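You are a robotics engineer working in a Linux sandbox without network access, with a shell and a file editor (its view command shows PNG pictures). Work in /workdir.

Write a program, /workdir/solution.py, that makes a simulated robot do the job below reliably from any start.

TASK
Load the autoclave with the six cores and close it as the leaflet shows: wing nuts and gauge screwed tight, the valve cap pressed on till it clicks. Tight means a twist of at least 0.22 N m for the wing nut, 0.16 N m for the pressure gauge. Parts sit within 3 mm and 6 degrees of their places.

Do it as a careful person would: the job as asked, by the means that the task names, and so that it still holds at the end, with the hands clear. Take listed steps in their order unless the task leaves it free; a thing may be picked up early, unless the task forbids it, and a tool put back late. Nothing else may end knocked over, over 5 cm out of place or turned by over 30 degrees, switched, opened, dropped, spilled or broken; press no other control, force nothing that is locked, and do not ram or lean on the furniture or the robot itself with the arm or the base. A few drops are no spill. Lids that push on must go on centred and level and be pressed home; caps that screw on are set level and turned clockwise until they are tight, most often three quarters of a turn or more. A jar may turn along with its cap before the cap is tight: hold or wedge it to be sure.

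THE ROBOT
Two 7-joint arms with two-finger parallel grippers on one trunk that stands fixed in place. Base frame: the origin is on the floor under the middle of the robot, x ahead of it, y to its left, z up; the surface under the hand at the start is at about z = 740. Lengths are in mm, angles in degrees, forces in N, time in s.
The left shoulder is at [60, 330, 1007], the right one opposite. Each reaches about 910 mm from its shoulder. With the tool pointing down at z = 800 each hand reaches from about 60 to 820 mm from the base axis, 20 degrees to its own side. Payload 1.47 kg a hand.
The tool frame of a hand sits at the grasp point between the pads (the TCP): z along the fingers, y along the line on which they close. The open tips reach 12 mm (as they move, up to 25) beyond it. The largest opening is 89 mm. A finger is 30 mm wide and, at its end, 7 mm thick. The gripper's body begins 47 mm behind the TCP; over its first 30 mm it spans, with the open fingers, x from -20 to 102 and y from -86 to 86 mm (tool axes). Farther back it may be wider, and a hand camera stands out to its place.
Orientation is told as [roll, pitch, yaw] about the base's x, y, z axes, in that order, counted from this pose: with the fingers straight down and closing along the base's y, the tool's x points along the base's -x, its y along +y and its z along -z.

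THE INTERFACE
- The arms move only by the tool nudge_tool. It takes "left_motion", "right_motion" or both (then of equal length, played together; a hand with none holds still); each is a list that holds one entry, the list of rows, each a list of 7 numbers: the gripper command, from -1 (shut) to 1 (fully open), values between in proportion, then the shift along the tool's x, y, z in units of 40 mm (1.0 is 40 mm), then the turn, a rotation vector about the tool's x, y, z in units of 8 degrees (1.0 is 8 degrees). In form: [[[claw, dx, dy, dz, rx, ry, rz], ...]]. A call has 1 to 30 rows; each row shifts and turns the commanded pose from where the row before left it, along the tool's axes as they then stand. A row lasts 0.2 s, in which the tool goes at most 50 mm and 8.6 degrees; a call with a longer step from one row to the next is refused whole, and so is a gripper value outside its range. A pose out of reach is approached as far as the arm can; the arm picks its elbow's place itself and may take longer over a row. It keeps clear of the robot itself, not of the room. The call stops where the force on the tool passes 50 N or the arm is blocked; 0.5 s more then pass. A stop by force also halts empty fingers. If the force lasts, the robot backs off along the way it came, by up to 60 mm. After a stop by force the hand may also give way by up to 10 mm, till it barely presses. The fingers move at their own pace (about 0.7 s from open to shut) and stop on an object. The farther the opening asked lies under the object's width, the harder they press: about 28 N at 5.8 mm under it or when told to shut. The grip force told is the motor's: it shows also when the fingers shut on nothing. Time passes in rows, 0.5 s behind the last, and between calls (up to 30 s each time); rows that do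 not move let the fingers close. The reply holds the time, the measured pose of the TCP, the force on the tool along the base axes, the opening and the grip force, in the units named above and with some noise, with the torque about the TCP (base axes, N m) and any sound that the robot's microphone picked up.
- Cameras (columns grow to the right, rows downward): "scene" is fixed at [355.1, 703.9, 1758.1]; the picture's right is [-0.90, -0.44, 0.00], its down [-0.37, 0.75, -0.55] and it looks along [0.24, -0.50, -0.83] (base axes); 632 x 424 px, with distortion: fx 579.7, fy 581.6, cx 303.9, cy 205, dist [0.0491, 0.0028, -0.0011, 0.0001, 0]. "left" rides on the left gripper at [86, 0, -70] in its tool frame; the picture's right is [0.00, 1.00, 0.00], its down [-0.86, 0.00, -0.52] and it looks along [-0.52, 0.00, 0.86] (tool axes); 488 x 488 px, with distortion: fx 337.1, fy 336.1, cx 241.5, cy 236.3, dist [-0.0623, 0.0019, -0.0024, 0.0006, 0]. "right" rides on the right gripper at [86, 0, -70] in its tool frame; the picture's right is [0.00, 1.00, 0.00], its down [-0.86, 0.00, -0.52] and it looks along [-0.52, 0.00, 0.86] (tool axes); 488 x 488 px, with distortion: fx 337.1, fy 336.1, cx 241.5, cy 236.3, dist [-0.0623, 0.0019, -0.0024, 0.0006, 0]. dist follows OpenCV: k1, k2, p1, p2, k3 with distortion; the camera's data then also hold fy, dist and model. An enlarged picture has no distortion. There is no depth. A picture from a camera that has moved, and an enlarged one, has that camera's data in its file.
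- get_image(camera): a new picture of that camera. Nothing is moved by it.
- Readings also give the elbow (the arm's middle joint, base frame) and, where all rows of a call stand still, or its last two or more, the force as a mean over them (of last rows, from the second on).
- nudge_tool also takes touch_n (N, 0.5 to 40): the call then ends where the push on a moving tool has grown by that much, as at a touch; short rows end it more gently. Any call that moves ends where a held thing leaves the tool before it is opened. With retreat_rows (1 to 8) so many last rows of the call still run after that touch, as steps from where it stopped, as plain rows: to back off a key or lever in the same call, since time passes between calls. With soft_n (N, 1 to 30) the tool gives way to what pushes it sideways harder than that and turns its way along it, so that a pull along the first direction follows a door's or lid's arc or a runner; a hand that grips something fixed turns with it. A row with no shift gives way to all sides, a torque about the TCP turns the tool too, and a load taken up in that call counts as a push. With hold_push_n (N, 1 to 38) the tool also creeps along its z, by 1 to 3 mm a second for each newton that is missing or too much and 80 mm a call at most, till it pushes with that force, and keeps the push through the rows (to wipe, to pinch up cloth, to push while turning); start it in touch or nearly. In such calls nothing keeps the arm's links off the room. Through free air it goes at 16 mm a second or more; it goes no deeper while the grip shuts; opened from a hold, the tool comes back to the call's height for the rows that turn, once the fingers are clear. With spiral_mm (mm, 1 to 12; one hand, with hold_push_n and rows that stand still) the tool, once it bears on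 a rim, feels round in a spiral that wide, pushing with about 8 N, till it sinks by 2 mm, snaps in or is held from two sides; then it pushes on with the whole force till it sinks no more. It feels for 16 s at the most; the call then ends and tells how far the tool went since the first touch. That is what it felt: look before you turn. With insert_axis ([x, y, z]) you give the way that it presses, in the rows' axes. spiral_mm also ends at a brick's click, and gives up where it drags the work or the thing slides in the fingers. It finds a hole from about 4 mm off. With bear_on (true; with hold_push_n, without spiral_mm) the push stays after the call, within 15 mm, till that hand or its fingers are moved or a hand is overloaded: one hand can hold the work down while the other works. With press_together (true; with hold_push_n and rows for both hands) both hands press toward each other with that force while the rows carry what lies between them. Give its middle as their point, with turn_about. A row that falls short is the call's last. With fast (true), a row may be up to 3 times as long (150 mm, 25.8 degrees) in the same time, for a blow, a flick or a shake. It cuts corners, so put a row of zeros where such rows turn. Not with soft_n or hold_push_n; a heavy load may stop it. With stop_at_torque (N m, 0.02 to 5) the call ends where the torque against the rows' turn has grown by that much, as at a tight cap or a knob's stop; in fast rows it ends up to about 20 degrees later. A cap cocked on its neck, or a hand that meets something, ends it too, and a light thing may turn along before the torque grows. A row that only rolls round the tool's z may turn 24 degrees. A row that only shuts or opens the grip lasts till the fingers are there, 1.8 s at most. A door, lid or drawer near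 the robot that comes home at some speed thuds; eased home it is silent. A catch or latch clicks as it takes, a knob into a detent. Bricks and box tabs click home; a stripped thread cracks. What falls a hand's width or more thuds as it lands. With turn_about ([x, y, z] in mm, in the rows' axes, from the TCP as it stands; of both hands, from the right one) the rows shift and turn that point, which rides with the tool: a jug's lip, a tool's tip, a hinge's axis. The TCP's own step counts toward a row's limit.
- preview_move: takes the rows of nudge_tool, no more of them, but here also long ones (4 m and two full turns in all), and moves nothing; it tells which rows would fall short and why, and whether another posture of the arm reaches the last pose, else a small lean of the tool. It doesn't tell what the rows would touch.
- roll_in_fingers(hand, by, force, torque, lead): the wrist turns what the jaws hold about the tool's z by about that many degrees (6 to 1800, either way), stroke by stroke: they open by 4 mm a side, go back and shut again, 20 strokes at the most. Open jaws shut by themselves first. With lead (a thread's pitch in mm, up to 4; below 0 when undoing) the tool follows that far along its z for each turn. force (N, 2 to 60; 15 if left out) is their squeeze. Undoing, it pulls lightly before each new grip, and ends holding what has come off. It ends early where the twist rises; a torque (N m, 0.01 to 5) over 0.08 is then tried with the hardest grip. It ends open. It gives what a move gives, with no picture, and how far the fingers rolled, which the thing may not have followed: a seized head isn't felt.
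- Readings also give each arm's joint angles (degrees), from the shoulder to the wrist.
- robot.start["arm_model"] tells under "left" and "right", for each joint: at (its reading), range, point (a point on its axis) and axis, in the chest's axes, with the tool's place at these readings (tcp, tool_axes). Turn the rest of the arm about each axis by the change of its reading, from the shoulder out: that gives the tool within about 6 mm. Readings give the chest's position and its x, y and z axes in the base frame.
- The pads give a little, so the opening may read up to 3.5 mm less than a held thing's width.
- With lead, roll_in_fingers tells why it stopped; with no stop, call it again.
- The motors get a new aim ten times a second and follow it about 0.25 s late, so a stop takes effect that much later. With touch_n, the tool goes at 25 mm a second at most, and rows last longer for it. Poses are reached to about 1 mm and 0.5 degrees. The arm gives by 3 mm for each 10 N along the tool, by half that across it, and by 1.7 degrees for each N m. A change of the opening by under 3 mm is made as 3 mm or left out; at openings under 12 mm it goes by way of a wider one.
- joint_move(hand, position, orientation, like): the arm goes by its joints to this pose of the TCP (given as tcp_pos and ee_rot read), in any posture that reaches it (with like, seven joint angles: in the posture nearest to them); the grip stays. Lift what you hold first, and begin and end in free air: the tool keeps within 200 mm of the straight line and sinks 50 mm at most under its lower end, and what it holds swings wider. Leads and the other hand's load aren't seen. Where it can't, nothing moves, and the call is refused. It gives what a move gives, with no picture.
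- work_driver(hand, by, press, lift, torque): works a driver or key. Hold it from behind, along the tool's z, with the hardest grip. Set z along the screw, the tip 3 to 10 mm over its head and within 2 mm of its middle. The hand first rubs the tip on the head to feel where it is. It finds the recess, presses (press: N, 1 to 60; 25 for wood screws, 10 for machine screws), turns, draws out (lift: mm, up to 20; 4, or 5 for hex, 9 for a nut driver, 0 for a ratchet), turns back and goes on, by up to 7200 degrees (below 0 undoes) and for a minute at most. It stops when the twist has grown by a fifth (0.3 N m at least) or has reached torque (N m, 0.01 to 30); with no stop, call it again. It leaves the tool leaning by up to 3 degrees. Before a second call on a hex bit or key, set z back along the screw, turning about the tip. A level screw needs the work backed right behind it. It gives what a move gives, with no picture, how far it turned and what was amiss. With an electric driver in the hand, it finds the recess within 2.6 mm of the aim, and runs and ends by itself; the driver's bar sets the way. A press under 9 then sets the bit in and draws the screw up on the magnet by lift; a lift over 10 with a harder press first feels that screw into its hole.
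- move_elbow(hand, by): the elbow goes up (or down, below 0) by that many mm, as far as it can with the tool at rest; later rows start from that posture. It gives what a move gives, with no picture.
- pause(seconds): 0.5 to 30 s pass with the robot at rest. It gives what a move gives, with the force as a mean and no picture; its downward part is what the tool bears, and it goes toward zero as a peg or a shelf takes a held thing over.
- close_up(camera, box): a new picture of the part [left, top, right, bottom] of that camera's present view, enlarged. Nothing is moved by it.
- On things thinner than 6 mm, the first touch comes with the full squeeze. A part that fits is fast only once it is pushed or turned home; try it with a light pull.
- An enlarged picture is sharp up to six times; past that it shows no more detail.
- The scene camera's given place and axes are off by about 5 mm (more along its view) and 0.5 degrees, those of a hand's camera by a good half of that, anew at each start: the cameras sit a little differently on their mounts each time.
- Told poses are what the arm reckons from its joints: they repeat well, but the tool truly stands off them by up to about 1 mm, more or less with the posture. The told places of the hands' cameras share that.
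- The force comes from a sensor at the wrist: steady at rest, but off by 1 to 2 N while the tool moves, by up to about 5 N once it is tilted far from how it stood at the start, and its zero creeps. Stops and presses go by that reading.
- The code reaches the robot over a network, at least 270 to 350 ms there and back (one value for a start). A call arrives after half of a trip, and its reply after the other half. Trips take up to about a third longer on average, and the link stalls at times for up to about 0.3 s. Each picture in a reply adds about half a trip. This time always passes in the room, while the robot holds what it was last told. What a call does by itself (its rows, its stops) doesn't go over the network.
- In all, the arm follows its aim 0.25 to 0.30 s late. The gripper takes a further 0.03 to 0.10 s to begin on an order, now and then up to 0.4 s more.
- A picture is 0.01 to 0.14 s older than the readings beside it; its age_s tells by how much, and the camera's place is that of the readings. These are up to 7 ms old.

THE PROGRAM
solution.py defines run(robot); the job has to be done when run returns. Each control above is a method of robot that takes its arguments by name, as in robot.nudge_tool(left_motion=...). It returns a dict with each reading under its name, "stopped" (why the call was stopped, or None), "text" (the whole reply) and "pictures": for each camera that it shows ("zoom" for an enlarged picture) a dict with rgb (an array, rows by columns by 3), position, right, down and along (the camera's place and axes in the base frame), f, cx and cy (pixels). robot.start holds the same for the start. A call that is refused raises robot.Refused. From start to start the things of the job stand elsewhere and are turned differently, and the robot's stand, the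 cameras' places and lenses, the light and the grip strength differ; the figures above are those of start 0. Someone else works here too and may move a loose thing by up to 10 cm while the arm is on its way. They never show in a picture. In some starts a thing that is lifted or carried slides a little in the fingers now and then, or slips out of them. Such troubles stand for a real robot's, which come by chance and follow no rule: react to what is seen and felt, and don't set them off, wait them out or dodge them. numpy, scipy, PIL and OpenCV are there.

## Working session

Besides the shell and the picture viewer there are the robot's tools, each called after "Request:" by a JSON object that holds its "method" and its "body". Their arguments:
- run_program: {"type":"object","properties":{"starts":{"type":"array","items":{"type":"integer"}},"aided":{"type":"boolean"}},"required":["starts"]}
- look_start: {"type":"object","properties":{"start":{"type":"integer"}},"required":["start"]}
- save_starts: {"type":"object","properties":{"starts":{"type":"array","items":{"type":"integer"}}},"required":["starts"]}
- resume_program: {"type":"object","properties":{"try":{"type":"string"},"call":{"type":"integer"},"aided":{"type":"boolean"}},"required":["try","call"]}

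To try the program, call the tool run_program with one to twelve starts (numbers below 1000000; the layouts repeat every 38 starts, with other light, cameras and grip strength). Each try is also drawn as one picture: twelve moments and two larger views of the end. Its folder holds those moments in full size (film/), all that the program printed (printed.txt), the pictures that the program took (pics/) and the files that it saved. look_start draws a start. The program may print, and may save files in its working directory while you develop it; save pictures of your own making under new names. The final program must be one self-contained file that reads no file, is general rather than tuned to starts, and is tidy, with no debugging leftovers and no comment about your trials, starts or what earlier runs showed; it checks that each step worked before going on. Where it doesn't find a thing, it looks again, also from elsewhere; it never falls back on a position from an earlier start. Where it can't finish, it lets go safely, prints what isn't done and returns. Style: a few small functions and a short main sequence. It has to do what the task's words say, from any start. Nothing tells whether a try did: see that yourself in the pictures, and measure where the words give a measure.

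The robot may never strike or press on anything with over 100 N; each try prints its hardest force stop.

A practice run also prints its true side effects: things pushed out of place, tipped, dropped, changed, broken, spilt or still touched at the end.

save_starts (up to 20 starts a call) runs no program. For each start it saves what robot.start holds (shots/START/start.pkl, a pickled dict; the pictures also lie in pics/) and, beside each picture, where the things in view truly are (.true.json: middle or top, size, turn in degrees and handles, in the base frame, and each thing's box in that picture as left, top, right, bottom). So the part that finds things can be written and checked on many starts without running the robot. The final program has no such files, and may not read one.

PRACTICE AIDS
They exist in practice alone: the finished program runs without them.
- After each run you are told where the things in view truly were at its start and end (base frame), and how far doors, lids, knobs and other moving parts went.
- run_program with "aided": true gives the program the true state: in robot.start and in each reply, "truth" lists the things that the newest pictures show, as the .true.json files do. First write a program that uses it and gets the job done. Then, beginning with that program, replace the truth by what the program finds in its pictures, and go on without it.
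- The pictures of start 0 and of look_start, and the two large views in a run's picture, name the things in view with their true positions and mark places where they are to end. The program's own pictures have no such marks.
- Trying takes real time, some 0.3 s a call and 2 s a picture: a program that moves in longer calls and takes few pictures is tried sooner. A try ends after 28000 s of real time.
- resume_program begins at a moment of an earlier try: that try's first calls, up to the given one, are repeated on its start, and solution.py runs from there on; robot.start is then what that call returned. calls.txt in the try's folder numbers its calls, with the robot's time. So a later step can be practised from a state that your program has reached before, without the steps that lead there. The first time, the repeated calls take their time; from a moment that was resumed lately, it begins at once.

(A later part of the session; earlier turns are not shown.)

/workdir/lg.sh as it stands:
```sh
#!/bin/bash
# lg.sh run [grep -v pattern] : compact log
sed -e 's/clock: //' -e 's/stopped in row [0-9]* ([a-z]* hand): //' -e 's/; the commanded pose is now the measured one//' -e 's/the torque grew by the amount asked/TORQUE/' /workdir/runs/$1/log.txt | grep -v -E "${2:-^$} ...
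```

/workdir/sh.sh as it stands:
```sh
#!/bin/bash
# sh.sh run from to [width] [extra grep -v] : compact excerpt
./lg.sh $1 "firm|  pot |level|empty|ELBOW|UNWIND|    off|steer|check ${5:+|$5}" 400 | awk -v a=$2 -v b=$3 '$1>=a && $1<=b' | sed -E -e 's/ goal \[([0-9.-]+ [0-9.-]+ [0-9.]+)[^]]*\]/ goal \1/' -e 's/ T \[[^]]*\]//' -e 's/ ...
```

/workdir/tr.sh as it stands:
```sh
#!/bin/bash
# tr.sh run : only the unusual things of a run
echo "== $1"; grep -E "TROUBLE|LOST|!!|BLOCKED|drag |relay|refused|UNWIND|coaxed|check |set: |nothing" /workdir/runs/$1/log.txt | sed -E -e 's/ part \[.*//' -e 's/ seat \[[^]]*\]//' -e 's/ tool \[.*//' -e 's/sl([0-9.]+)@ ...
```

Request:
{"method": "run_program", "body": {"starts": [191,193,195,197,199,201,203,205,207,209,212,215]}}

```text
start 191: the program ran to its end; ended at 3168 s after 1452 calls; force stops 0; side effects: none; picture: runs/064_start191/film.png
truly, at the start (base frame, mm): lower carrier middle [513.0, -72.0, 779.0], turned -64.0 degrees; core shelf middle [790.0, 388.0, 754.0], turned 73.0 degrees; concrete core middle [724.0, 296.0, 752.0], turned 102.0 degrees; concrete core middle [475.0, 164.0, 752.0], turned -15.0 degrees; concrete core middle [591.0, 284.0, 752.0], turned 55.0 degrees; concrete core middle [582.0, 144.0, 752.0], turned 179.0 degrees; concrete core middle [772.0, -18.0, 752.0], turned -72.0 degrees; concrete core middle [667.0, 85.0, 752.0], turned -161.0 degrees; red seal middle [747.0, 185.0, 744.0], turned 82.0 degrees; autoclave lid middle [810.0, -171.0, 760.0], turned -160.0 degrees; thick washer middle [467.0, -190.0, 757.0], turned -82.0 degrees; thick washer middle [474.0, -239.0, 757.0], turned -82.0 degrees; thick washer middle [481.0, -289.0, 757.0], turned -82.0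 degrees; thick washer middle [488.0, -338.0, 757.0], turned -82.0 degrees; wing nut middle [501.0, 108.0, 748.0], turned 121.0 degrees; wing nut middle [595.0, -240.0, 748.0], turned -99.0 degrees
truly, at the end (base frame, mm): lower carrier middle [647.0, -41.0, 799.0], turned -90.0 degrees; concrete core middle [633.0, -65.0, 776.0], turned -43.0 degrees; concrete core middle [634.0, -16.0, 776.0], turned 72.0 degrees; concrete core middle [633.0, -17.0, 810.0], turned -26.0 degrees; concrete core middle [674.0, -40.0, 810.0], turned 146.0 degrees; concrete core middle [675.0, -41.0, 776.0], turned -12.0 degrees; red seal middle [648.0, -40.0, 844.0], turned 111.0 degrees; autoclave lid middle [648.0, -40.0, 868.0], turned -90.0 degrees; thick washer middle [601.0, 7.0, 856.0], turned -178.0 degrees; thick washer middle [695.0, -86.0, 856.0], turned 23.0 degrees; thick washer middle [694.0, 7.0, 856.0], turned 163.0 degrees; thick washer middle [602.0, -87.0, 856.0], turned 34.0 degrees; wing nut middle [601.0, 7.0, 869.0], turned -140.0 degrees; wing nut middle [601.0, -87.0, 870.0], turned -127.0 degrees; wing nut middle [695.0, -87.0, 869.0], turned -39.0 degrees; wing nut middle [695.0, 7.0, 869.0], turned -126.0 degrees
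The autoclave is loaded and closed.

start 193: the program ran to its end; ended at 4163 s after 1853 calls; force stops 0; side effects: none; picture: runs/064_start193/film.png
truly, at the start (base frame, mm): lower carrier middle [746.0, 103.0, 779.0], turned -67.0 degrees; core shelf middle [510.0, 213.0, 754.0], turned -30.0 degrees; concrete core middle [405.0, 314.0, 752.0], turned 107.0 degrees; concrete core middle [523.0, 481.0, 752.0], turned 154.0 degrees; concrete core middle [403.0, 120.0, 752.0], turned -94.0 degrees; concrete core middle [653.0, 393.0, 752.0], turned -37.0 degrees; concrete core middle [535.0, 422.0, 752.0], turned -136.0 degrees; concrete core middle [472.0, 346.0, 752.0], turned -171.0 degrees; red seal middle [666.0, 253.0, 744.0], turned -171.0 degrees; autoclave lid middle [604.0, -215.0, 760.0], turned 178.0 degrees; thick washer middle [433.0, -194.0, 757.0], turned -100.0 degrees; thick washer middle [424.0, -243.0, 757.0], turned -100.0 degrees; thick washer middle [416.0, -292.0, 757.0], turned -100.0 degrees; thick washer middle [407.0, -341.0, 757.0], turned -100.0 degrees; wing nut middle [461.0, 86.0, 748.0], turned 38.0 degrees; wing nut middle [493.0, 31.0, 748.0], turned 131.0 degrees
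truly, at the end (base frame, mm): lower carrier middle [599.0, 9.0, 799.0], turned -90.0 degrees; core shelf middle [600.0, 9.0, 808.0], turned 31.0 degrees; concrete core middle [628.0, 9.0, 810.0], turned 14.0 degrees; concrete core middle [586.0, -16.0, 810.0], turned -103.0 degrees; concrete core middle [586.0, 33.0, 776.0], turned -78.0 degrees; concrete core middle [628.0, 8.0, 776.0], turned -63.0 degrees; concrete core middle [585.0, 34.0, 810.0], turned 67.0 degrees; concrete core middle [584.0, -16.0, 776.0], turned -35.0 degrees; red seal middle [597.0, 10.0, 844.0], turned -106.0 degrees; autoclave lid middle [598.0, 10.0, 868.0], turned -90.0 degrees; thick washer middle [644.0, 57.0, 856.0], turned 98.0 degrees; thick washer middle [551.0, 56.0, 856.0], turned 5.0 degrees; thick washer middle [552.0, -37.0, 856.0], turned 121.0 degrees; thick washer middle [645.0, -36.0, 856.0], turned -122.0 degrees; wing nut middle [645.0, 57.0, 869.0], turned 116.0 degrees; wing nut middle [645.0, -37.0, 869.0], turned -168.0 degrees
The autoclave is loaded and closed.

start 195: the program ran to its end; ended at 2918 s after 1307 calls; force stops 0; side effects: none; picture: runs/064_start195/film.png
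truly, at the start (base frame, mm): lower carrier middle [642.0, 22.0, 779.0], turned -82.0 degrees; core shelf middle [412.0, 106.0, 754.0], turned 8.0 degrees; concrete core middle [358.0, 221.0, 752.0], turned 43.0 degrees; concrete core middle [609.0, 196.0, 752.0], turned 106.0 degrees; concrete core middle [300.0, -37.0, 752.0], turned -55.0 degrees; concrete core middle [307.0, 61.0, 752.0], turned -38.0 degrees; concrete core middle [452.0, 355.0, 752.0], turned 21.0 degrees; concrete core middle [557.0, 135.0, 752.0], turned -129.0 degrees; red seal middle [636.0, 346.0, 744.0], turned 72.0 degrees; autoclave lid middle [556.0, -285.0, 760.0], turned -147.0 degrees; thick washer middle [336.0, -215.0, 757.0], turned -101.0 degrees; thick washer middle [327.0, -265.0, 757.0], turned -101.0 degrees; thick washer middle [318.0, -314.0, 757.0], turned -101.0 degrees; thick washer middle [308.0, -363.0, 757.0], turned -101.0 degrees; wing nut middle [296.0, -130.0, 748.0], turned 92.0 degrees; wing nut middle [678.0, -335.0, 748.0], turned 82.0 degrees
truly, at the end (base frame, mm): lower carrier middle [499.0, -89.0, 799.0], turned -88.0 degrees; core shelf middle [500.0, -89.0, 808.0], turned 153.0 degrees; concrete core middle [529.0, -88.0, 810.0], turned -55.0 degrees; concrete core middle [528.0, -89.0, 776.0], turned -100.0 degrees; concrete core middle [487.0, -115.0, 810.0], turned -20.0 degrees; concrete core middle [484.0, -65.0, 810.0], turned -114.0 degrees; concrete core middle [487.0, -114.0, 776.0], turned 167.0 degrees; concrete core middle [485.0, -66.0, 776.0], turned -45.0 degrees; red seal middle [497.0, -90.0, 844.0], turned -43.0 degrees; autoclave lid middle [498.0, -90.0, 868.0], turned -90.0 degrees; thick washer middle [451.0, -138.0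, 856.0], turned 53.0 degrees; thick washer middle [545.0, -137.0, 856.0], turned 180.0 degrees; thick washer middle [451.0, -43.0, 856.0], turned 22.0 degrees; thick washer middle [544.0, -43.0, 856.0], turned -41.0 degrees; wing nut middle [545.0, -43.0, 870.0], turned 145.0 degrees; wing nut middle [451.0, -43.0, 870.0], turned -140.0 degrees
The autoclave is loaded and closed.

start 197: the program ran to its end; ended at 3492 s after 1513 calls; force stops 0; side effects: none; picture: runs/064_start197/film.png
truly, at the start (base frame, mm): lower carrier middle [615.0, 101.0, 779.0], turned 125.0 degrees; core shelf middle [415.0, 121.0, 754.0], turned 0.0 degrees; concrete core middle [357.0, 328.0, 752.0], turned 113.0 degrees; concrete core middle [366.0, -27.0, 752.0], turned -26.0 degrees; concrete core middle [724.0, -22.0, 752.0], turned -98.0 degrees; concrete core middle [511.0, 209.0, 752.0], turned -94.0 degrees; concrete core middle [737.0, 140.0, 752.0], turned 23.0 degrees; concrete core middle [578.0, 248.0, 752.0], turned 90.0 degrees; red seal middle [694.0, 325.0, 744.0], turned -94.0 degrees; autoclave lid middle [596.0, -253.0, 760.0], turned -12.0 degrees; thick washer middle [358.0, -189.0, 757.0], turned -88.0 degrees; thick washer middle [360.0, -239.0, 757.0], turned -88.0 degrees; thick washer middle [362.0, -289.0, 757.0], turned -88.0 degrees; thick washer middle [364.0, -339.0, 757.0], turned -88.0 degrees; wing nut middle [434.0, -64.0, 748.0], turned -107.0 degrees; wing nut middle [629.0, -502.0, 748.0], turned -177.0 degrees
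truly, at the end (base frame, mm): lower carrier middle [548.0, -40.0, 799.0], turned 30.0 degrees; core shelf middle [549.0, -40.0, 808.0], turned -91.0 degrees; concrete core middle [577.0, -40.0, 810.0], turned -138.0 degrees; concrete core middle [533.0, -64.0, 776.0], turned 137.0 degrees; concrete core middle [534.0, -64.0, 810.0], turned -168.0 degrees; concrete core middle [535.0, -16.0, 776.0], turned -9.0 degrees; concrete core middle [577.0, -40.0, 776.0], turned -9.0 degrees; concrete core middle [535.0, -15.0, 810.0], turned 2.0 degrees; red seal middle [548.0, -41.0, 844.0], turned -15.0 degrees; autoclave lid middle [548.0, -40.0, 868.0], turned -90.0 degrees; thick washer middle [595.0, -87.0, 856.0], turned 151.0 degrees; thick washer middle [501.0, -88.0, 856.0], turned 80.0 degrees; thick washer middle [501.0, 7.0, 856.0], turned -38.0 degrees; thick washer middle [594.0, 7.0, 856.0], turned -87.0 degrees; wing nut middle [595.0, -87.0, 870.0], turned -162.0 degrees; wing nut middle [501.0, 7.0, 870.0], turned 38.0 degrees
The autoclave is loaded and closed.

start 199: the program ran to its end; ended at 2916 s after 1330 calls; force stops 0; side effects: none; picture: runs/064_start199/film.png
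truly, at the start (base frame, mm): lower carrier middle [436.0, 203.0, 779.0], turned 179.0 degrees; core shelf middle [321.0, -5.0, 754.0], turned 164.0 degrees; concrete core middle [584.0, 223.0, 752.0], turned 48.0 degrees; concrete core middle [446.0, 351.0, 752.0], turned -87.0 degrees; concrete core middle [288.0, 115.0, 752.0], turned -85.0 degrees; concrete core middle [467.0, 298.0, 752.0], turned 38.0 degrees; concrete core middle [326.0, 346.0, 752.0], turned -58.0 degrees; concrete core middle [343.0, 117.0, 752.0], turned 100.0 degrees; red seal middle [627.0, 332.0, 744.0], turned 176.0 degrees; autoclave lid middle [640.0, -187.0, 760.0], turned -72.0 degrees; thick washer middle [345.0, -165.0, 757.0], turned -90.0 degrees; thick washer middle [345.0, -215.0, 757.0], turned -90.0 degrees; thick washer middle [345.0, -265.0, 757.0], turned -90.0 degrees; thick washer middle [345.0, -315.0, 757.0], turned -90.0 degrees; wing nut middle [288.0, -267.0, 748.0], turned 47.0 degrees; wing nut middle [444.0, -293.0, 748.0], turned 98.0 degrees
truly, at the end (base frame, mm): lower carrier middle [496.0, 9.0, 799.0], turned 30.0 degrees; core shelf middle [496.0, 10.0, 808.0], turned -90.0 degrees; concrete core middle [482.0, -15.0, 776.0], turned -173.0 degrees; concrete core middle [482.0, 35.0, 810.0], turned -135.0 degrees; concrete core middle [481.0, 34.0, 776.0], turned 161.0 degrees; concrete core middle [482.0, -15.0, 810.0], turned 59.0 degrees; concrete core middle [525.0, 9.0, 776.0], turned 95.0 degrees; concrete core middle [524.0, 10.0, 810.0], turned 68.0 degrees; red seal middle [498.0, 11.0, 844.0], turned 50.0 degrees; autoclave lid middle [498.0, 10.0, 868.0], turned -90.0 degrees; thick washer middle [544.0, -37.0, 856.0], turned 133.0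 degrees; thick washer middle [452.0, 57.0, 856.0], turned -35.0 degrees; thick washer middle [451.0, -38.0, 856.0], turned 44.0 degrees; thick washer middle [544.0, 57.0, 856.0], turned -81.0 degrees; wing nut middle [451.0, 57.0, 870.0], turned 170.0 degrees; wing nut middle [451.0, -37.0, 870.0], turned 92.0 degrees
The autoclave is loaded and closed.

start 201: the program ran to its end; ended at 3323 s after 1472 calls; force stops 0; side effects: none; picture: runs/064_start201/film.png
truly, at the start (base frame, mm): lower carrier middle [773.0, 127.0, 779.0], turned 45.0 degrees; core shelf middle [571.0, 102.0, 754.0], turned 72.0 degrees; concrete core middle [508.0, 9.0, 752.0], turned -20.0 degrees; concrete core middle [453.0, 188.0, 752.0], turned -66.0 degrees; concrete core middle [446.0, 22.0, 752.0], turned -115.0 degrees; concrete core middle [669.0, 117.0, 752.0], turned 1.0 degrees; concrete core middle [638.0, 256.0, 752.0], turned -144.0 degrees; concrete core middle [553.0, 285.0, 752.0], turned 139.0 degrees; red seal middle [767.0, 320.0, 744.0], turned -81.0 degrees; autoclave lid middle [836.0, -158.0, 760.0], turned -4.0 degrees; thick washer middle [500.0, -264.0, 757.0], turned -81.0 degrees; thick washer middle [508.0, -314.0, 757.0], turned -81.0 degrees; thick washer middle [516.0, -363.0, 757.0], turned -81.0 degrees; thick washer middle [524.0, -412.0, 757.0], turned -81.0 degrees; wing nut middle [715.0, -350.0, 748.0], turned 170.0 degrees; wing nut middle [425.0, -233.0, 748.0], turned 70.0 degrees
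truly, at the end (base frame, mm): lower carrier middle [648.0, -40.0, 799.0], turned 29.0 degrees; core shelf middle [648.0, -40.0, 808.0], turned 148.0 degrees; concrete core middle [633.0, -65.0, 810.0], turned -3.0 degrees; concrete core middle [677.0, -40.0, 776.0], turned -102.0 degrees; concrete core middle [635.0, -65.0, 776.0], turned 95.0 degrees; concrete core middle [635.0, -16.0, 776.0], turned 79.0 degrees; concrete core middle [676.0, -41.0, 810.0], turned 155.0 degrees; concrete core middle [634.0, -15.0, 810.0], turned -22.0 degrees; red seal middle [648.0, -40.0, 844.0], turned -63.0 degrees; autoclave lid middle [647.0, -40.0, 868.0], turned -90.0 degrees; thick washer middle [601.0, 7.0, 856.0], turned 152.0 degrees; thick washer middle [602.0, -88.0, 856.0], turned -44.0 degrees; thick washer middle [694.0, -87.0, 856.0], turned -174.0 degrees; thick washer middle [694.0, 7.0, 856.0], turned 161.0 degrees; wing nut middle [601.0, -87.0, 870.0], turned 116.0 degrees; wing nut middle [695.0, -87.0, 870.0], turned 157.0 degrees
The autoclave is loaded and closed.

start 203: the program ran to its end; ended at 2013 s after 979 calls; force stops 0; side effects: none; picture: runs/064_start203/film.png
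truly, at the start (base frame, mm): lower carrier middle [420.0, -36.0, 779.0], turned 26.0 degrees; core shelf middle [608.0, 176.0, 754.0], turned 98.0 degrees; concrete core middle [506.0, 245.0, 752.0], turned -43.0 degrees; concrete core middle [521.0, 322.0, 752.0], turned 34.0 degrees; concrete core middle [599.0, 328.0, 752.0], turned -81.0 degrees; concrete core middle [496.0, 184.0, 752.0], turned 92.0 degrees; concrete core middle [454.0, 286.0, 752.0], turned 10.0 degrees; concrete core middle [455.0, 111.0, 752.0], turned 42.0 degrees; red seal middle [748.0, 207.0, 744.0], turned -10.0 degrees; autoclave lid middle [755.0, -247.0, 760.0], turned 2.0 degrees; thick washer middle [460.0, -219.0, 757.0], turned -85.0 degrees; thick washer middle [465.0, -269.0, 757.0], turned -85.0 degrees; thick washer middle [469.0, -319.0, 757.0], turned -85.0 degrees; thick washer middle [474.0, -368.0, 757.0], turned -85.0 degrees; wing nut middle [537.0, -166.0, 748.0], turned 53.0 degrees; wing nut middle [526.0, -434.0, 748.0], turned -176.0 degrees
truly, at the end (base frame, mm): lower carrier middle [635.0, -303.0, 779.0], turned -120.0 degrees; core shelf middle [608.0, 176.0, 754.0], turned 98.0 degrees; concrete core middle [506.0, 245.0, 752.0], turned -43.0 degrees; concrete core middle [603.0, -289.0, 758.0], turned 88.0 degrees; concrete core middle [530.0, 371.0, 752.0], turned -65.0 degrees; concrete core middle [636.0, -275.0, 756.0], turned -97.0 degrees; concrete core middle [454.0, 286.0, 752.0], turned 10.0 degrees; concrete core middle [629.0, -332.0, 759.0], turned -171.0 degrees; red seal middle [748.0, 207.0, 744.0], turned -10.0 degrees; autoclave lid middle [755.0, -247.0, 760.0], turned 2.0 degrees; thick washer middle [460.0, -219.0, 757.0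], turned -85.0 degrees; thick washer middle [465.0, -269.0, 757.0], turned -85.0 degrees; thick washer middle [469.0, -319.0, 757.0], turned -85.0 degrees; thick washer middle [474.0, -368.0, 757.0], turned -85.0 degrees; wing nut middle [537.0, -166.0, 748.0], turned 53.0 degrees; wing nut middle [526.0, -434.0, 748.0], turned -176.0 degrees
Not done: loading the cores; seal, lid and washers; wing nuts; gauge; valve cap (the core does not go down).

start 205: the program ran to its end; ended at 8330 s after 3019 calls; force stops 0; side effects: none; picture: runs/064_start205/film.png
truly, at the start (base frame, mm): lower carrier middle [704.0, 220.0, 779.0], turned -173.0 degrees; core shelf middle [517.0, 212.0, 754.0], turned -72.0 degrees; concrete core middle [654.0, 521.0, 752.0], turned -19.0 degrees; concrete core middle [465.0, 318.0, 752.0], turned -76.0 degrees; concrete core middle [583.0, 454.0, 752.0], turned -153.0 degrees; concrete core middle [540.0, 310.0, 752.0], turned -114.0 degrees; concrete core middle [501.0, 78.0, 752.0], turned 159.0 degrees; concrete core middle [527.0, 377.0, 752.0], turned 177.0 degrees; red seal middle [800.0, 386.0, 744.0], turned -83.0 degrees; autoclave lid middle [767.0, -170.0, 760.0], turned -54.0 degrees; thick washer middle [492.0, -104.0, 757.0], turned -85.0 degrees; thick washer middle [496.0, -154.0, 757.0], turned -85.0 degrees; thick washer middle [501.0, -203.0, 757.0], turned -85.0 degrees; thick washer middle [505.0, -253.0, 757.0], turned -85.0 degrees; wing nut middle [429.0, -167.0, 748.0], turned 179.0 degrees; wing nut middle [430.0, -6.0, 748.0], turned 14.0 degrees
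truly, at the end (base frame, mm): lower carrier middle [649.0, 60.0, 799.0], turned -90.0 degrees; core shelf middle [649.0, 59.0, 808.0], turned -88.0 degrees; concrete core middle [677.0, 59.0, 776.0], turned -53.0 degrees; concrete core middle [678.0, 61.0, 810.0], turned 173.0 degrees; concrete core middle [634.0, 36.0, 776.0], turned 64.0 degrees; concrete core middle [636.0, 35.0, 810.0], turned 23.0 degrees; concrete core middle [636.0, 84.0, 776.0], turned -11.0 degrees; concrete core middle [635.0, 84.0, 810.0], turned 11.0 degrees; red seal middle [648.0, 61.0, 844.0], turned -45.0 degrees; autoclave lid middle [648.0, 60.0, 868.0], turned -90.0 degrees; thick washer middle [602.0, 13.0, 856.0], turned -180.0 degrees; thick washer middle [481.0, 364.0, 742.0], turned 38.0 degrees; thick washer middle [601.0, 106.0, 856.0], turned -48.0 degrees; thick washer middle [695.0, 107.0, 856.0], turned -74.0 degrees; wing nut middle [429.0, -167.0, 748.0], turned 179.0 degrees; wing nut middle [430.0, -6.0, 748.0], turned 14.0 degrees
Not done: seal, lid and washers; wing nuts; gauge; valve cap (the washer does not go into its place).

start 207: the program ran to its end; ended at 3057 s after 1466 calls; force stops 0; side effects: none; picture: runs/064_start207/film.png
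truly, at the start (base frame, mm): lower carrier middle [743.0, 12.0, 779.0], turned 0.0 degrees; core shelf middle [372.0, -52.0, 754.0], turned -45.0 degrees; concrete core middle [614.0, 487.0, 752.0], turned -127.0 degrees; concrete core middle [362.0, 340.0, 752.0], turned 166.0 degrees; concrete core middle [631.0, 161.0, 752.0], turned -150.0 degrees; concrete core middle [411.0, 489.0, 752.0], turned 97.0 degrees; concrete core middle [416.0, 160.0, 752.0], turned -145.0 degrees; concrete core middle [546.0, 458.0, 752.0], turned -94.0 degrees; red seal middle [516.0, 247.0, 744.0], turned 97.0 degrees; autoclave lid middle [641.0, -181.0, 760.0], turned 81.0 degrees; thick washer middle [395.0, -165.0, 757.0], turned -90.0 degrees; thick washer middle [395.0, -215.0, 757.0], turned -90.0 degrees; thick washer middle [395.0, -265.0, 757.0], turned -90.0 degrees; thick washer middle [395.0, -315.0, 757.0], turned -90.0 degrees; wing nut middle [492.0, -409.0, 748.0], turned -148.0 degrees; wing nut middle [708.0, -413.0, 748.0], turned -143.0 degrees
truly, at the end (base frame, mm): lower carrier middle [549.0, 9.0, 799.0], turned 30.0 degrees; core shelf middle [549.0, 9.0, 808.0], turned 151.0 degrees; concrete core middle [536.0, -15.0, 776.0], turned 96.0 degrees; concrete core middle [535.0, 33.0, 810.0], turned -140.0 degrees; concrete core middle [534.0, 33.0, 776.0], turned -59.0 degrees; concrete core middle [578.0, 8.0, 776.0], turned -170.0 degrees; concrete core middle [576.0, 9.0, 810.0], turned 180.0 degrees; concrete core middle [535.0, -16.0, 810.0], turned -58.0 degrees; red seal middle [548.0, 11.0, 844.0], turned 162.0 degrees; autoclave lid middle [548.0, 10.0, 868.0], turned -90.0 degrees; thick washer middle [595.0, -37.0, 856.0], turned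 -173.0 degrees; thick washer middle [501.0, 56.0, 856.0], turned 90.0 degrees; thick washer middle [594.0, 57.0, 856.0], turned -61.0 degrees; thick washer middle [502.0, -38.0, 856.0], turned -131.0 degrees; wing nut middle [501.0, 57.0, 870.0], turned 159.0 degrees; wing nut middle [595.0, -37.0, 870.0], turned 140.0 degrees
The autoclave is loaded and closed.

start 209: the program ran to its end; ended at 3542 s after 1626 calls; force stops 0; side effects: none; picture: runs/064_start209/film.png
truly, at the start (base frame, mm): lower carrier middle [521.0, 232.0, 779.0], turned -91.0 degrees; core shelf middle [525.0, 425.0, 754.0], turned -180.0 degrees; concrete core middle [621.0, 208.0, 752.0], turned 20.0 degrees; concrete core middle [670.0, 271.0, 752.0], turned 147.0 degrees; concrete core middle [511.0, -74.0, 752.0], turned -101.0 degrees; concrete core middle [647.0, 335.0, 752.0], turned -92.0 degrees; concrete core middle [457.0, 117.0, 752.0], turned -38.0 degrees; concrete core middle [575.0, 84.0, 752.0], turned -102.0 degrees; red seal middle [746.0, 405.0, 744.0], turned -174.0 degrees; autoclave lid middle [678.0, -235.0, 760.0], turned 65.0 degrees; thick washer middle [495.0, -215.0, 757.0], turned -90.0 degrees; thick washer middle [495.0, -265.0, 757.0], turned -90.0 degrees; thick washer middle [495.0, -315.0, 757.0], turned -90.0 degrees; thick washer middle [495.0, -365.0, 757.0], turned -90.0 degrees; wing nut middle [552.0, -328.0, 756.0], turned 93.0 degrees; wing nut middle [430.0, -302.0, 748.0], turned 160.0 degrees
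truly, at the end (base frame, mm): lower carrier middle [649.0, -40.0, 799.0], turned 30.0 degrees; core shelf middle [649.0, -39.0, 808.0], turned 149.0 degrees; concrete core middle [636.0, -16.0, 776.0], turned 101.0 degrees; concrete core middle [635.0, -63.0, 810.0], turned -74.0 degrees; concrete core middle [636.0, -64.0, 776.0], turned 113.0 degrees; concrete core middle [678.0, -40.0, 810.0], turned -145.0 degrees; concrete core middle [635.0, -14.0, 810.0], turned -113.0 degrees; concrete core middle [677.0, -39.0, 776.0], turned 37.0 degrees; red seal middle [649.0, -39.0, 844.0], turned 149.0 degrees; autoclave lid middle [647.0, -41.0, 868.0], turned -90.0 degrees; thick washer middle [694.0, 7.0, 856.0], turned 121.0 degrees; thick washer middle [600.0, 6.0, 856.0], turned 22.0 degrees; thick washer middle [602.0, -88.0, 856.0], turned -36.0 degrees; thick washer middle [694.0, -87.0, 856.0], turned 133.0 degrees; wing nut middle [695.0, 7.0, 870.0], turned -162.0 degrees; wing nut middle [695.0, -87.0, 870.0], turned 160.0 degrees
The autoclave is loaded and closed.

start 212: the program ran to its end; ended at 3234 s after 1492 calls; force stops 0; side effects: none; picture: runs/064_start212/film.png
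truly, at the start (base frame, mm): lower carrier middle [557.0, 183.0, 779.0], turned 102.0 degrees; core shelf middle [709.0, -10.0, 754.0], turned -169.0 degrees; concrete core middle [423.0, 307.0, 752.0], turned -123.0 degrees; concrete core middle [398.0, 185.0, 752.0], turned -22.0 degrees; concrete core middle [341.0, 259.0, 752.0], turned 103.0 degrees; concrete core middle [480.0, 72.0, 752.0], turned 163.0 degrees; concrete core middle [391.0, 53.0, 752.0], turned 63.0 degrees; concrete core middle [453.0, 191.0, 752.0], turned 31.0 degrees; red seal middle [555.0, 384.0, 744.0], turned 154.0 degrees; autoclave lid middle [587.0, -246.0, 760.0], turned -5.0 degrees; thick washer middle [413.0, -234.0, 757.0], turned -90.0 degrees; thick washer middle [413.0, -284.0, 757.0], turned -90.0 degrees; thick washer middle [413.0, -334.0, 757.0], turned -90.0 degrees; thick washer middle [413.0, -384.0, 757.0], turned -90.0 degrees; wing nut middle [457.0, -371.0, 756.0], turned 64.0 degrees; wing nut middle [418.0, -188.0, 748.0], turned -36.0 degrees
truly, at the end (base frame, mm): lower carrier middle [548.0, -40.0, 799.0], turned 150.0 degrees; core shelf middle [548.0, -40.0, 808.0], turned 150.0 degrees; concrete core middle [575.0, -40.0, 810.0], turned 128.0 degrees; concrete core middle [535.0, -64.0, 776.0], turned -5.0 degrees; concrete core middle [535.0, -16.0, 776.0], turned 113.0 degrees; concrete core middle [533.0, -16.0, 810.0], turned 5.0 degrees; concrete core middle [534.0, -64.0, 810.0], turned -86.0 degrees; concrete core middle [576.0, -39.0, 776.0], turned 5.0 degrees; red seal middle [548.0, -40.0, 844.0], turned 15.0 degrees; autoclave lid middle [547.0, -40.0, 868.0], turned -90.0 degrees; thick washer middle [500.0, 6.0, 856.0], turned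 -25.0 degrees; thick washer middle [594.0, -87.0, 856.0], turned -136.0 degrees; thick washer middle [594.0, 7.0, 856.0], turned -63.0 degrees; thick washer middle [502.0, -88.0, 856.0], turned 111.0 degrees; wing nut middle [595.0, -87.0, 870.0], turned 28.0 degrees; wing nut middle [595.0, 7.0, 870.0], turned -128.0 degrees
The autoclave is loaded and closed.

start 215: the program ran to its end; ended at 3249 s after 1469 calls; force stops 0; side effects: none; picture: runs/064_start215/film.png
truly, at the start (base frame, mm): lower carrier middle [628.0, 293.0, 779.0], turned -30.0 degrees; core shelf middle [457.0, 235.0, 754.0], turned 47.0 degrees; concrete core middle [390.0, 127.0, 752.0], turned -140.0 degrees; concrete core middle [466.0, 379.0, 752.0], turned -65.0 degrees; concrete core middle [384.0, 72.0, 752.0], turned 35.0 degrees; concrete core middle [738.0, 206.0, 752.0], turned 144.0 degrees; concrete core middle [347.0, 223.0, 752.0], turned 116.0 degrees; concrete core middle [372.0, 468.0, 752.0], turned 171.0 degrees; red seal middle [652.0, 435.0, 744.0], turned 92.0 degrees; autoclave lid middle [617.0, -200.0, 760.0], turned -92.0 degrees; thick washer middle [392.0, -139.0, 757.0], turned -92.0 degrees; thick washer middle [391.0, -189.0, 757.0], turned -92.0 degrees; thick washer middle [389.0, -239.0, 757.0], turned -92.0 degrees; thick washer middle [388.0, -289.0, 757.0], turned -92.0 degrees; wing nut middle [503.0, -137.0, 748.0], turned -177.0 degrees; wing nut middle [562.0, -370.0, 748.0], turned -63.0 degrees
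truly, at the end (base frame, mm): lower carrier middle [548.0, 60.0, 799.0], turned 30.0 degrees; core shelf middle [548.0, 60.0, 808.0], turned 149.0 degrees; concrete core middle [534.0, 35.0, 776.0], turned -127.0 degrees; concrete core middle [575.0, 59.0, 810.0], turned -169.0 degrees; concrete core middle [576.0, 59.0, 776.0], turned 109.0 degrees; concrete core middle [533.0, 85.0, 810.0], turned 60.0 degrees; concrete core middle [532.0, 36.0, 810.0], turned 142.0 degrees; concrete core middle [533.0, 84.0, 776.0], turned 70.0 degrees; red seal middle [547.0, 60.0, 844.0], turned -20.0 degrees; autoclave lid middle [547.0, 60.0, 868.0], turned -90.0 degrees; thick washer middle [500.0, 106.0, 856.0], turned -177.0 degrees; thick washer middle [501.0, 12.0, 856.0], turned 73.0 degrees; thick washer middle [594.0, 107.0, 856.0], turned 17.0 degrees; thick washer middle [594.0, 13.0, 856.0], turned -120.0 degrees; wing nut middle [595.0, 107.0, 870.0], turned -144.0 degrees; wing nut middle [501.0, 13.0, 870.0], turned 120.0 degrees
The autoclave is loaded and closed.
```

```bash
cd /workdir; cp -r src src_run064; ./tr.sh 064_start203 130 | grep -v "UNWIND\|ELBOW" | head -120
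```

```text
== 064_start203
183 BLOCKED [ 12.9 41.5 36.7 93.4 -29.6 44.7 1.7] right [527.6 109.2 827.6 sl169.8] clock: 334.1 stopped in row 7 (right hand): th
184 TROUBLE the hand's move was cut short
195 check core [-15.0 24.0 -87.2 sl0.1] 0.5
264 TROUBLE the jaws have missed the core
276 check core [-15.2 -24.5 -86.1 sl0.1] 0.46
306 BLOCKED [ 14. 32.4 19. 87.8 -2.1 55.6 -60.6] left [600.4 -0.1 896.5 sl170.0] clock: 583.2 stopped in row 6 (left hand): the he
306 TROUBLE the hand's move was cut short
318 check core [-11.9 -22.8 -71.8 sl0.1] 0.37
361 check loaded carrier [30.7 -250.9 -101.4 sl0.4] 0.58
  tries: 28.6 28.0 30.1
404 TROUBLE the core does not go down
415 check core [31.1 -223.4 -106.7 sl0.0] 0.51
421 plan core right cost 1.75 of 4 relay 585.0 -200.0 sl90
  tries: 0.6 15.8 4.7
499 coaxed right [635.2 -264.5 796.3 sl170.8] clock: 1016.5
504 coaxed right [635.7 -265.2 795.6 sl170.8] clock: 1026.3
508 coaxed right [635.4 -264.2 795.8 sl170.7] clock: 1035.2
519 check core [31.6 -225.7 -98.1 sl0.0] 0.38
  tries: 5.5 5.9 5.6
570 TROUBLE the core does not go down
582 check core [31.9 -223.7 -98.0 sl0.1] 0.34
  tries: 25.6 25.8 25.7
627 TROUBLE the core does not go down
639 check core [31.5 -223.9 -97.6 sl0.1] 0.34
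  tries: 25.8 25.9 26.0
682 TROUBLE the core does not go down
694 check core [31.7 -223.3 -97.4 sl0.0] 0.29
  tries: 25.9 26.2 25.8
740 TROUBLE the core does not go down
753 check core [32.4 -224.1 -98.9 sl0.0] 0.36
  tries: 24.4 24.5 24.7
816 TROUBLE the core does not go down
828 check core [30.5 -225.5 -99.5 sl0.0] 0.24
  tries: 24.5 24.4 24.1
869 TROUBLE the core does not go down
880 check core [31.3 -225.9 -99.6 sl0.0] 0.22
  tries: 24.9 25.0 25.0
921 TROUBLE the core does not go down
933 check core [31.9 -225.8 -97.2 sl0.1] 0.21
  tries: 24.9 24.8 24.8
974 TROUBLE the core does not go down
977 LOST the core does not go down
```

```bash
cd /workdir && ./tr.sh 064_start205 130 | grep -v "UNWIND\|ELBOW" | head -90
```

```text
== 064_start205
627 check washer [-47.3 -46.3 14.5 sl9.4] 0.63
627 TROUBLE the washer lies where no hand can take it
639 check washer [-47.2 -46.3 14.6 sl9.5] 0.63
639 TROUBLE the washer lies where no hand can take it
650 check washer [-47.2 -46.3 14.7 sl9.1] 0.63
650 TROUBLE the washer lies where no hand can take it
661 check washer [-47.4 -46.1 14.5 sl0.1] 0.56
821 check washer [-47.1 -45.8 19.5 sl0.3] 0.62
989 inspect washer [638.23 -40.13 757.5 ] nothing
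992 inspect washer [ 753.74 -241.35 742.5 ] nothing
995 inspect washer [438.8 -3.05 740. ] nothing
1001 inspect washer [ 432.44 -171.16 740. ] nothing
1005 inspect washer [ 807.85 -346.07 740. ] nothing
1011 plan washer left cost 2.13 of 4 relay 570.0 220.0 sl0
1185 TROUBLE the washer does not go into its place
1196 check washer [46.8 -45.8 12.7 sl11.6] 0.42
1370 TROUBLE the washer does not go into its place
1382 check washer [46.6 -45.8 13.3 sl13.9] 0.43
1557 TROUBLE the washer does not go into its place
1569 check washer [46.7 -45.8 12.9 sl12.6] 0.43
1747 TROUBLE the washer does not go into its place
1759 check washer [46.6 -45.8 13.0 sl13.4] 0.44
1931 TROUBLE the washer does not go into its place
1943 check washer [46.4 -45.8 13.8 sl17.5] 0.42
2109 TROUBLE the washer does not go into its place
2120 check washer [46.4 -45.8 13.9 sl18.4] 0.44
2292 TROUBLE the washer does not go into its place
2303 check washer [46.7 -45.9 12.5 sl11.1] 0.4
2477 TROUBLE the washer does not go into its place
2488 check washer [46.5 -45.8 13.5 sl16.5] 0.44
2654 TROUBLE the washer does not go into its place
2665 check washer [46.7 -45.9 12.4 sl10.3] 0.41
2831 TROUBLE the washer does not go into its place
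2843 check washer [46.6 -45.9 13.2 sl13.0] 0.45
3014 TROUBLE the washer does not go into its place
3017 LOST the washer does not go into its place
```

```bash
cd /workdir && ./sh.sh 064_start205 590 850 200; ls runs/064_start205/*.jpg | awk -F/ '{print $3}' | awk -F_ '$1>=600 && $1<=850' | tr '\n' ' '
```

```text
 593 fit [495.5 -153.5 754.9 sl0.2@-32 hx5.2] 0.96
 593 plan washer left cost 1.82 of 22 direct tool [500.4 -150.1 775.0 sl180.0@0 hx35.2] in part [-6.0 -0.0 20.1 sl180.0@0 hx180.0]
 598 hover [495.2 -154.8 754.5 sl0.3@-137 hx5.1] 0.91
 601 miss [ 0.89 -0.09 -0.09]
 602 shut left [501.0 -151.4 774.7 sl179.6@-21 hx34.9] err [ 0.89 -0.09 0.11] w 19.9 F [0.13 0.67 0.09] 1175.4
 606 in hand [-7.0 -0.6 20.1 sl178.7@-75 hx179.7] 0.88
 610 miss [ 0.54 -0.38 0.22]
 613 miss [-0.16 0.52 10.23]
 613 set: rise 5.4 gap 5.2 part [600.5 12.2 859.3 sl0.1@25 hx-80.0] goal 600.6 12.5 854.0 left [600.4 19.2 879.4 sl178.7@177 hx99.7] w 19.6 F [0.3 0.5 1.1] 1193.1 TOUCH
 627 TROUBLE the washer lies where no hand can take it
 639 TROUBLE the washer lies where no hand can take it
 650 TROUBLE the washer lies where no hand can take it
 667 fallen washer [61.2 -30.3 15.1 sl1.6@-127 hx1.6] 0.36 8 8 [0.78]
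 667 fallen washer [62.2 -30.9 12.6 sl1.5@-90 hx0.5] 0.35 5 5 [-1.66]
 667 fallen washer [61.0 -30.4 15.3 sl2.5@-132 hx1.6] 0.35 9 9 [0.83]
 670 inspect washer [595.7 15.2 987.6] score 0.79 [493.7 -106.8 740.0 sl0.0@0 hx0.0]
 675 inspect washer [ 493.7 -106.8 742.5] score 0.88 [491.7 -103.8 740.0 sl0.0@0 hx0.0]
 679 fit [490.9 -103.9 755.1 sl0.1@-39 hx4.7] 0.96
 679 plan washer right cost 1.87 of 22 direct tool [490.9 -103.9 775.2 sl180.0@0 hx154.7] in part [0.0 0.0 20.1 sl180.0@0 hx-180.0]
 683 hover [491.5 -104.1 755.0 sl0.1@-63 hx4.8] 0.87
 687 miss [-0.49 0.28 -0.43]
 688 shut right [491.0 -103.7 774.7 sl179.8@1 hx154.9] err [-0.49 0.38 -0.33] w 19.9 F [-0.22 0.72 0.57] 1365.7
 692 in hand [-0.5 0.2 19.7 sl179.1@-101 hx-179.8] 0.9
 696 miss [0.1 0.25 1.44]
 698 miss [-0.2 -0.15 11.98]
 698 set: rise 6.0 gap 7.0 part [601.1 12.0 860.8 sl0.2@56 hx-87.6] goal 601.3 13.0 853.8 right [601.2 12.6 880.5 sl179.0@-161 hx92.6] w 19.9 F [-0.4 0.2 1.1] 1381.8 TOUCH
 716 plan washer left cost 1.79 of 24 direct tool [601.3 12.9 879.9 sl180.0@0 hx78.8] in part [0.0 0.0 21.0 sl180.0@0 hx-180.0]
 721 hover [600.5 12.1 858.5 sl0.8@-117 hx3.3] 0.85
 724 miss [ 0.3 0.23 -0.66]
 725 shut left [600.9 12.3 879.2 sl179.9@-11 hx78.7] err [ 0.4 0.23 -0.36] w 20.6 F [0.62 1.2 0.01] 1433.8
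 729 in hand [-0.2 -0.7 20.7 sl179.7@130 hx179.9] 0.85
 734 miss [ 0.47 -0.5 -0.01]
 737 miss [-0.13 0.8 10.1 ]
 737 set: rise 5.1 gap 5.1 part [600.3 12.5 858.8 sl0.3@-50 hx-87.1] goal 600.6 12.4 853.7 left [601.0 12.7 879.5 sl179.9@93 hx92.8] w 20.6 F [0.1 0.9 0.3] 1450.2 TOUCH
 756 plan washer right cost 1.86 of 24 direct tool [595.6 16.3 880.3 sl180.0@0 hx-40.3] in part [6.0 0.0 21.1 sl180.0@0 hx180.0]
 761 hover [600.6 12.3 858.9 sl0.4@-170 hx4.6] 0.9
 765 miss [-0.01 -0.01 0.15]
 766 shut right [596.1 16.6 881.3 sl179.5@13 hx-39.9] err [0.09 0.39 1.25] w 19.9 F [-0.49 0.65 1.4 ] 1507.1
 770 in hand [4.4 0.1 22.4 sl179.5@-1 hx-179.6] 0.89
 774 miss [0.22 0.1 2.48]
 774 set: rise 3.3 gap 5.7 part [600.9 12.9 859.7 sl0.4@-134 hx-164.2] goal 601.4 13.0 853.9 right [596.4 11.6 882.0 sl179.2@30 hx16.2] err [0.22 0.1 2.48] w 19.6 F [-1.4 -1.1 3.6] 1520.2
 787 plan washer left cost 1.84 of 24 direct tool [596.7 15.8 880.1 sl180.0@0 hx-27.6] in part [6.0 0.0 20.9 sl180.0@0 hx-180.0]
 792 hover [601.2 12.7 858.9 sl0.4@-173 hx1.7] 0.8
 796 miss [-0.12 0.58 -0.22]
 797 shut left [595.7 16.1 879.7 sl179.8@62 hx-27.7] err [-0.12 0.58 -0.02] w 20.3 F [0.1 0.79 0.3 ] 1566.1
 801 in hand [5.8 1.1 20.8 sl179.5@93 hx179.9] 0.87
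 806 miss [0.64 0.06 0.15]
 808 miss [-0.06 0.06 10.06]
 808 set: rise 4.9 gap 5.1 part [600.0 13.1 858.9 sl0.1@-128 hx154.1] goal 600.8 12.7 853.8 left [595.4 16.8 879.7 sl179.6@-116 hx-26.0] w 19.6 F [ 0.2 -0.1 0.5] 1581.6 TOUCH
 821 plan washer left cost 1.82 of 24 direct tool [596.9 8.8 880.1 sl180.0@0 hx50.1] in part [6.0 -0.0 20.9 sl180.0@0 hx-180.0]
 824 hover [600.3 12.8 858.6 sl1.1@-131 hx4.5] 0.79
 828 miss [ 0.12 0.77 -0.39]
 829 shut left [596.7 8.7 879.5 sl179.7@-175 hx49.9] err [ 0.22 0.57 -0.09] w 20.6 F [ 0.58 0.98 -0.2 ] 1621.6
 833 in hand [5.1 0.4 20.8 sl179.7@177 hx179.8] 0.82
 838 miss [-0.26 -0.28 0.28]
 841 miss [ 0.14 -0.58 9.54]
 841 set: rise 5.0 gap 4.5 part [600.2 12.0 858.4 sl0.1@-169 hx-177.6] goal 600.8 12.6 853.9 left [595.1 12.2 879.3 sl179.8@-178 hx2.2] w 20.6 F [0.3 1.1 0.5] 1639.2 TOUCH
0606_hand_washer.jpg 0627_check0_washer.jpg 0627_check1_washer.jpg 0639_check0_washer.jpg 0639_check1_washer.jpg 0650_check0_washer.jpg 0650_check1_washer.jpg 0661_check0_washer.jpg 0661_check1_washer.jpg 0667_notfallen_washer.jpg 0679_look_washer.jpg 0683_hover_washer.jpg 0692_hand_washer.jpg 0716_check0_washer.jpg 0716_check1_washer.jpg 0721_hover_washer.jpg 0729_hand_washer.jpg 0756_check0_washer.jpg 0756_check1_washer.jpg 0761_hover_washer.jpg 0770_hand_washer.jpg 0787_check0_washer.jpg 0787_check1_washer.jpg 0792_hover_washer.jpg 0801_hand_washer.jpg 0821_check0_washer.jpg 0821_check1_washer.jpg 0824_hover_washer.jpg 0833_hand_washer.jpg 
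```

```bash
cd /workdir && ./sh.sh 064_start203 160 200 330; echo ...; ./sh.sh 064_start203 240 425 230
```

```text
 164 tray [-0.3 -0.0 -80.0 sl0.0@0 hx0.1] -> [-0.2 -0.1 -80.1 sl0.1@122 hx0.1] 0.92 core in tray [27.73 -0.19 3.24]
 169 inspect core [497.45 184.83 752. ] score 0.92 [496.4 183.8 740.0 sl0.0@0 hx0.0]
 172 fit [496.9 184.3 739.9 sl0.2@97 hx1.0] 0.9
 172 plan core right cost 4.94 of 174 direct tool [483.6 176.3 781.3 sl170.0@31 hx31.0] in part [15.5 0.0 41.5 sl170.0@-180 hx180.0]
 177 hover [495.7 183.5 739.9 sl0.1@178 hx0.5] 0.96
 180 miss [-0.04 -0.26 -0.26]
 181 shut right [482.9 175.0 781.5 sl169.9@31 hx31.2] err [ 0.46 -0.46 0.14] w 27.6 F [-0.25 0.28 0.34] 330.2
 183 !! the held thing left the tool
 183 BLOCKED [ 12.9 41.5 36.7 93.4 -29.6 44.7 1.7] right [527.6 109.2 827.6 sl169.8@57 hx58.4] w 0.0 F [-0.6 0.8 -0.3] 334.1 the held thing left the tool
 184 TROUBLE the hand's move was cut short
 200 inspect core [527.1 108.9 827.3] score 0.94 [524.1 145.9 740.0 sl0.0@0 hx0.0]
...
 247 tray [-0.2 -0.1 -80.1 sl0.1@122 hx0.1] -> [-0.1 0.0 -80.1 sl0.0@146 hx0.0] 0.93 core in tray [-14.03 24.01 3.93]
 252 inspect core [599.04 327.24 752. ] score 0.91 [600.0 328.2 740.0 sl0.0@0 hx0.0]
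 255 fit [599.6 328.6 739.9 sl0.2@118 hx-2.6] 0.88
 255 plan core left cost 4.71 of 91 direct tool [603.0 313.5 781.4 sl170.0@102 hx102.4] in part [15.5 0.0 41.5 sl170.0@-180 hx-180.0]
 258 hover [599.8 327.8 739.7 sl0.1@-85 hx-2.6] 0.93
 262 miss [0.68 0.69 0.84]
 264 shut left [603.7 313.2 781.2 sl170.2@102 hx102.4] err [0.58 0.59 0.88] w 0.0 F [-0.1 0.18 0.96] 498.0
 264 TROUBLE the jaws have missed the core
 279 inspect core [603.7 313.2 781.2] score 0.82 [519.7 323.2 740.0 sl0.0@0 hx0.0]
 282 inspect core [519.7 323.2 752. ] score 0.93 [522.7 323.2 740.0 sl0.0@0 hx0.0]
 285 fit [522.2 322.5 740.0 sl0.2@114 hx-2.3] 0.9
 285 plan core left cost 4.62 of 87 direct tool [521.6 307.1 781.5 sl170.0@88 hx87.7] in part [15.5 0.0 41.5 sl170.0@180 hx-180.0]
 288 hover [522.4 322.1 739.7 sl0.2@-101 hx-2.0] 0.91
 292 miss [-0.41 0.7 0.21]
 293 shut left [521.5 307.2 781.8 sl169.7@87 hx87.6] err [-0.31 0.6 0.61] w 27.6 F [-0.53 0.34 1.12] 558.0
 297 in hand [5.6 -0.6 43.4 sl170.1@-5 hx179.9] 0.81
 302 miss [-0.56 0.96 -1.26]
 304 miss [ 0.64 -0.14 24.54]
 304 set: rise 11.7 gap 36.2 part [586.2 -63.3 800.2 sl0.0@-67 hx62.8] goal 585.3 -63.9 764.0 left [591.0 -51.2 842.0 sl170.2@-112 hx-117.4] w 7.5 F [-0.2 0.1 2.1] 579.6 TOUCH
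 306 !! the held thing left the tool
 306 BLOCKED [ 14. 32.4 19. 87.8 -2.1 55.6 -60.6] left [600.4 -0.1 896.5 sl170.0@-86 hx-91.5] w 0.0 F [-0.5 0.1 1.1] 583.2 the held thing left the tool
 306 TROUBLE the hand's move was cut short
 324 fallen core [-39.1 -14.9 -61.8 sl90.2@34 hx124.4] 0.85 22 130 [0.03]
 324 FALLEN core [-39.1 -14.9 -61.8 sl90.2@34 hx124.4] 0.85 22 130 0
 324 plan loaded carrier right cost 0.13 of 223 direct tool [598.9 -37.3 838.3 sl170.0@-90 hx-89.9] in part [0.0 2.2 78.2 sl170.0@-90 hx-90.0]
 329 hover [598.1 -39.9 760.0 sl0.6@54 hx1.3] 0.49
 333 miss [ 0.35 -0.53 -0.87]
 334 shut right [598.8 -37.9 837.2 sl170.1@-90 hx-89.5] err [ 0.35 -0.53 -0.97] w 7.5 F [ 0.07 0.52 -0.35] 649.3
 339 in hand [-12.2 0.5 76.4 sl170.1@-1 hx-103.7] 0.53
 342 in hand [-12.3 0.6 76.4 sl170.1@2 hx-104.7] 0.55
 345 miss [0.19 0.56 0.33]
 347 miss [0.19 0.66 5.03]
 347 set: rise -3.0 gap 0.0 part [630.4 -290.4 740.0 sl0.2@81 hx-150.2] goal 630.0 -290.0 740.0 right [629.6 -291.3 817.4 sl170.3@103 hx104.9] w 7.5 F [ 0. 0.6 -2.6] 682.1 TOUCH
 367 fallen core [54.9 -245.2 -82.5 sl91.0@49 hx139.4] 0.85 20 40 [0.4]
 367 FALLEN core [54.9 -245.2 -82.5 sl91.0@49 hx139.4] 0.85 20 40 0
 367 plan core right cost 4.66 of 4 direct tool [666.0 -264.8 779.3 sl141.4@-111 hx39.1] in part [22.1 1.9 22.4 sl125.0@-180 hx-180.0]
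 370 hover [653.7 -284.7 758.0 sl90.2@50 hx139.9] 0.94
 374 miss [ 0.21 -0.22 -0.69]
 375 shut right [665.6 -265.0 778.9 sl141.5@-110 hx39.0] err [ 0.11 -0.22 -0.69] w 27.9 F [ 0.13 0.83 -0.22] 757.1
 379 in hand [-6.2 -0.8 30.3 sl125.1@2 hx179.7] 0.96
 382 miss [0.62 0.36 0.32]
 384 miss [ 0.52 0.56 23.72]
 384 set: rise 4.9 gap 28.6 part [630.4 -261.1 771.4 sl0.1@-35 hx136.0] goal 630.5 -262.2 742.9 right [615.1 -246.5 794.0 sl125.3@-45 hx-42.1] w 27.9 F [ 0.2 0.9 -0.2] 776.7 TOUCH
 387 in hand [-6.2 -1.0 30.3 sl125.3@2 hx179.7] 0.97
 390 miss [ 1. 0.59 23.16]
 390 set: rise 4.9 gap 28.0 part [630.2 -260.0 770.9 sl0.4@-128 hx136.4] goal 630.5 -262.2 742.9 right [614.5 -245.8 793.5 sl125.4@-45 hx-42.3] w 27.9 F [0. 1.2 0.3] 783.6 TOUCH
 393 in hand [-5.9 -0.7 30.3 sl125.3@2 hx179.7] 0.96
 395 miss [ 0.23 0.65 25.19]
 395 set: rise 4.9 gap 30.1 part [631.1 -262.0 773.0 sl0.1@70 hx136.0] goal 630.5 -262.2 742.9 right [615.7 -247.2 795.3 sl125.3@-45 hx-42.1] w 27.9 F [0.2 1. 0.2] 789.5 TOUCH
 398 in hand [-6.1 -0.8 30.3 sl125.3@2 hx179.7] 0.97
 404 miss [ 0.3 -0.1 0.3]
 404 TROUBLE the core does not go down
 421 fallen core [54.0 -243.6 -82.5 sl90.6@48 hx138.2] 0.86 26 35 [0.55]
 421 FALLEN core [54.0 -243.6 -82.5 sl90.6@48 hx138.2] 0.86 26 35 0
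 421 plan core right cost 1.75 of 4 relay [585.0 -200.0 754.1 sl90.0@154 hx-116.1] tool [665.5 -263.5 778.5 sl141.8@-112 hx37.9] in part [-21.2 1.6 1.5 sl55.0@-0 hx0.0]
 424 hover [653.0 -282.9 758.1 sl90.2@48 hx138.3] 0.92
```

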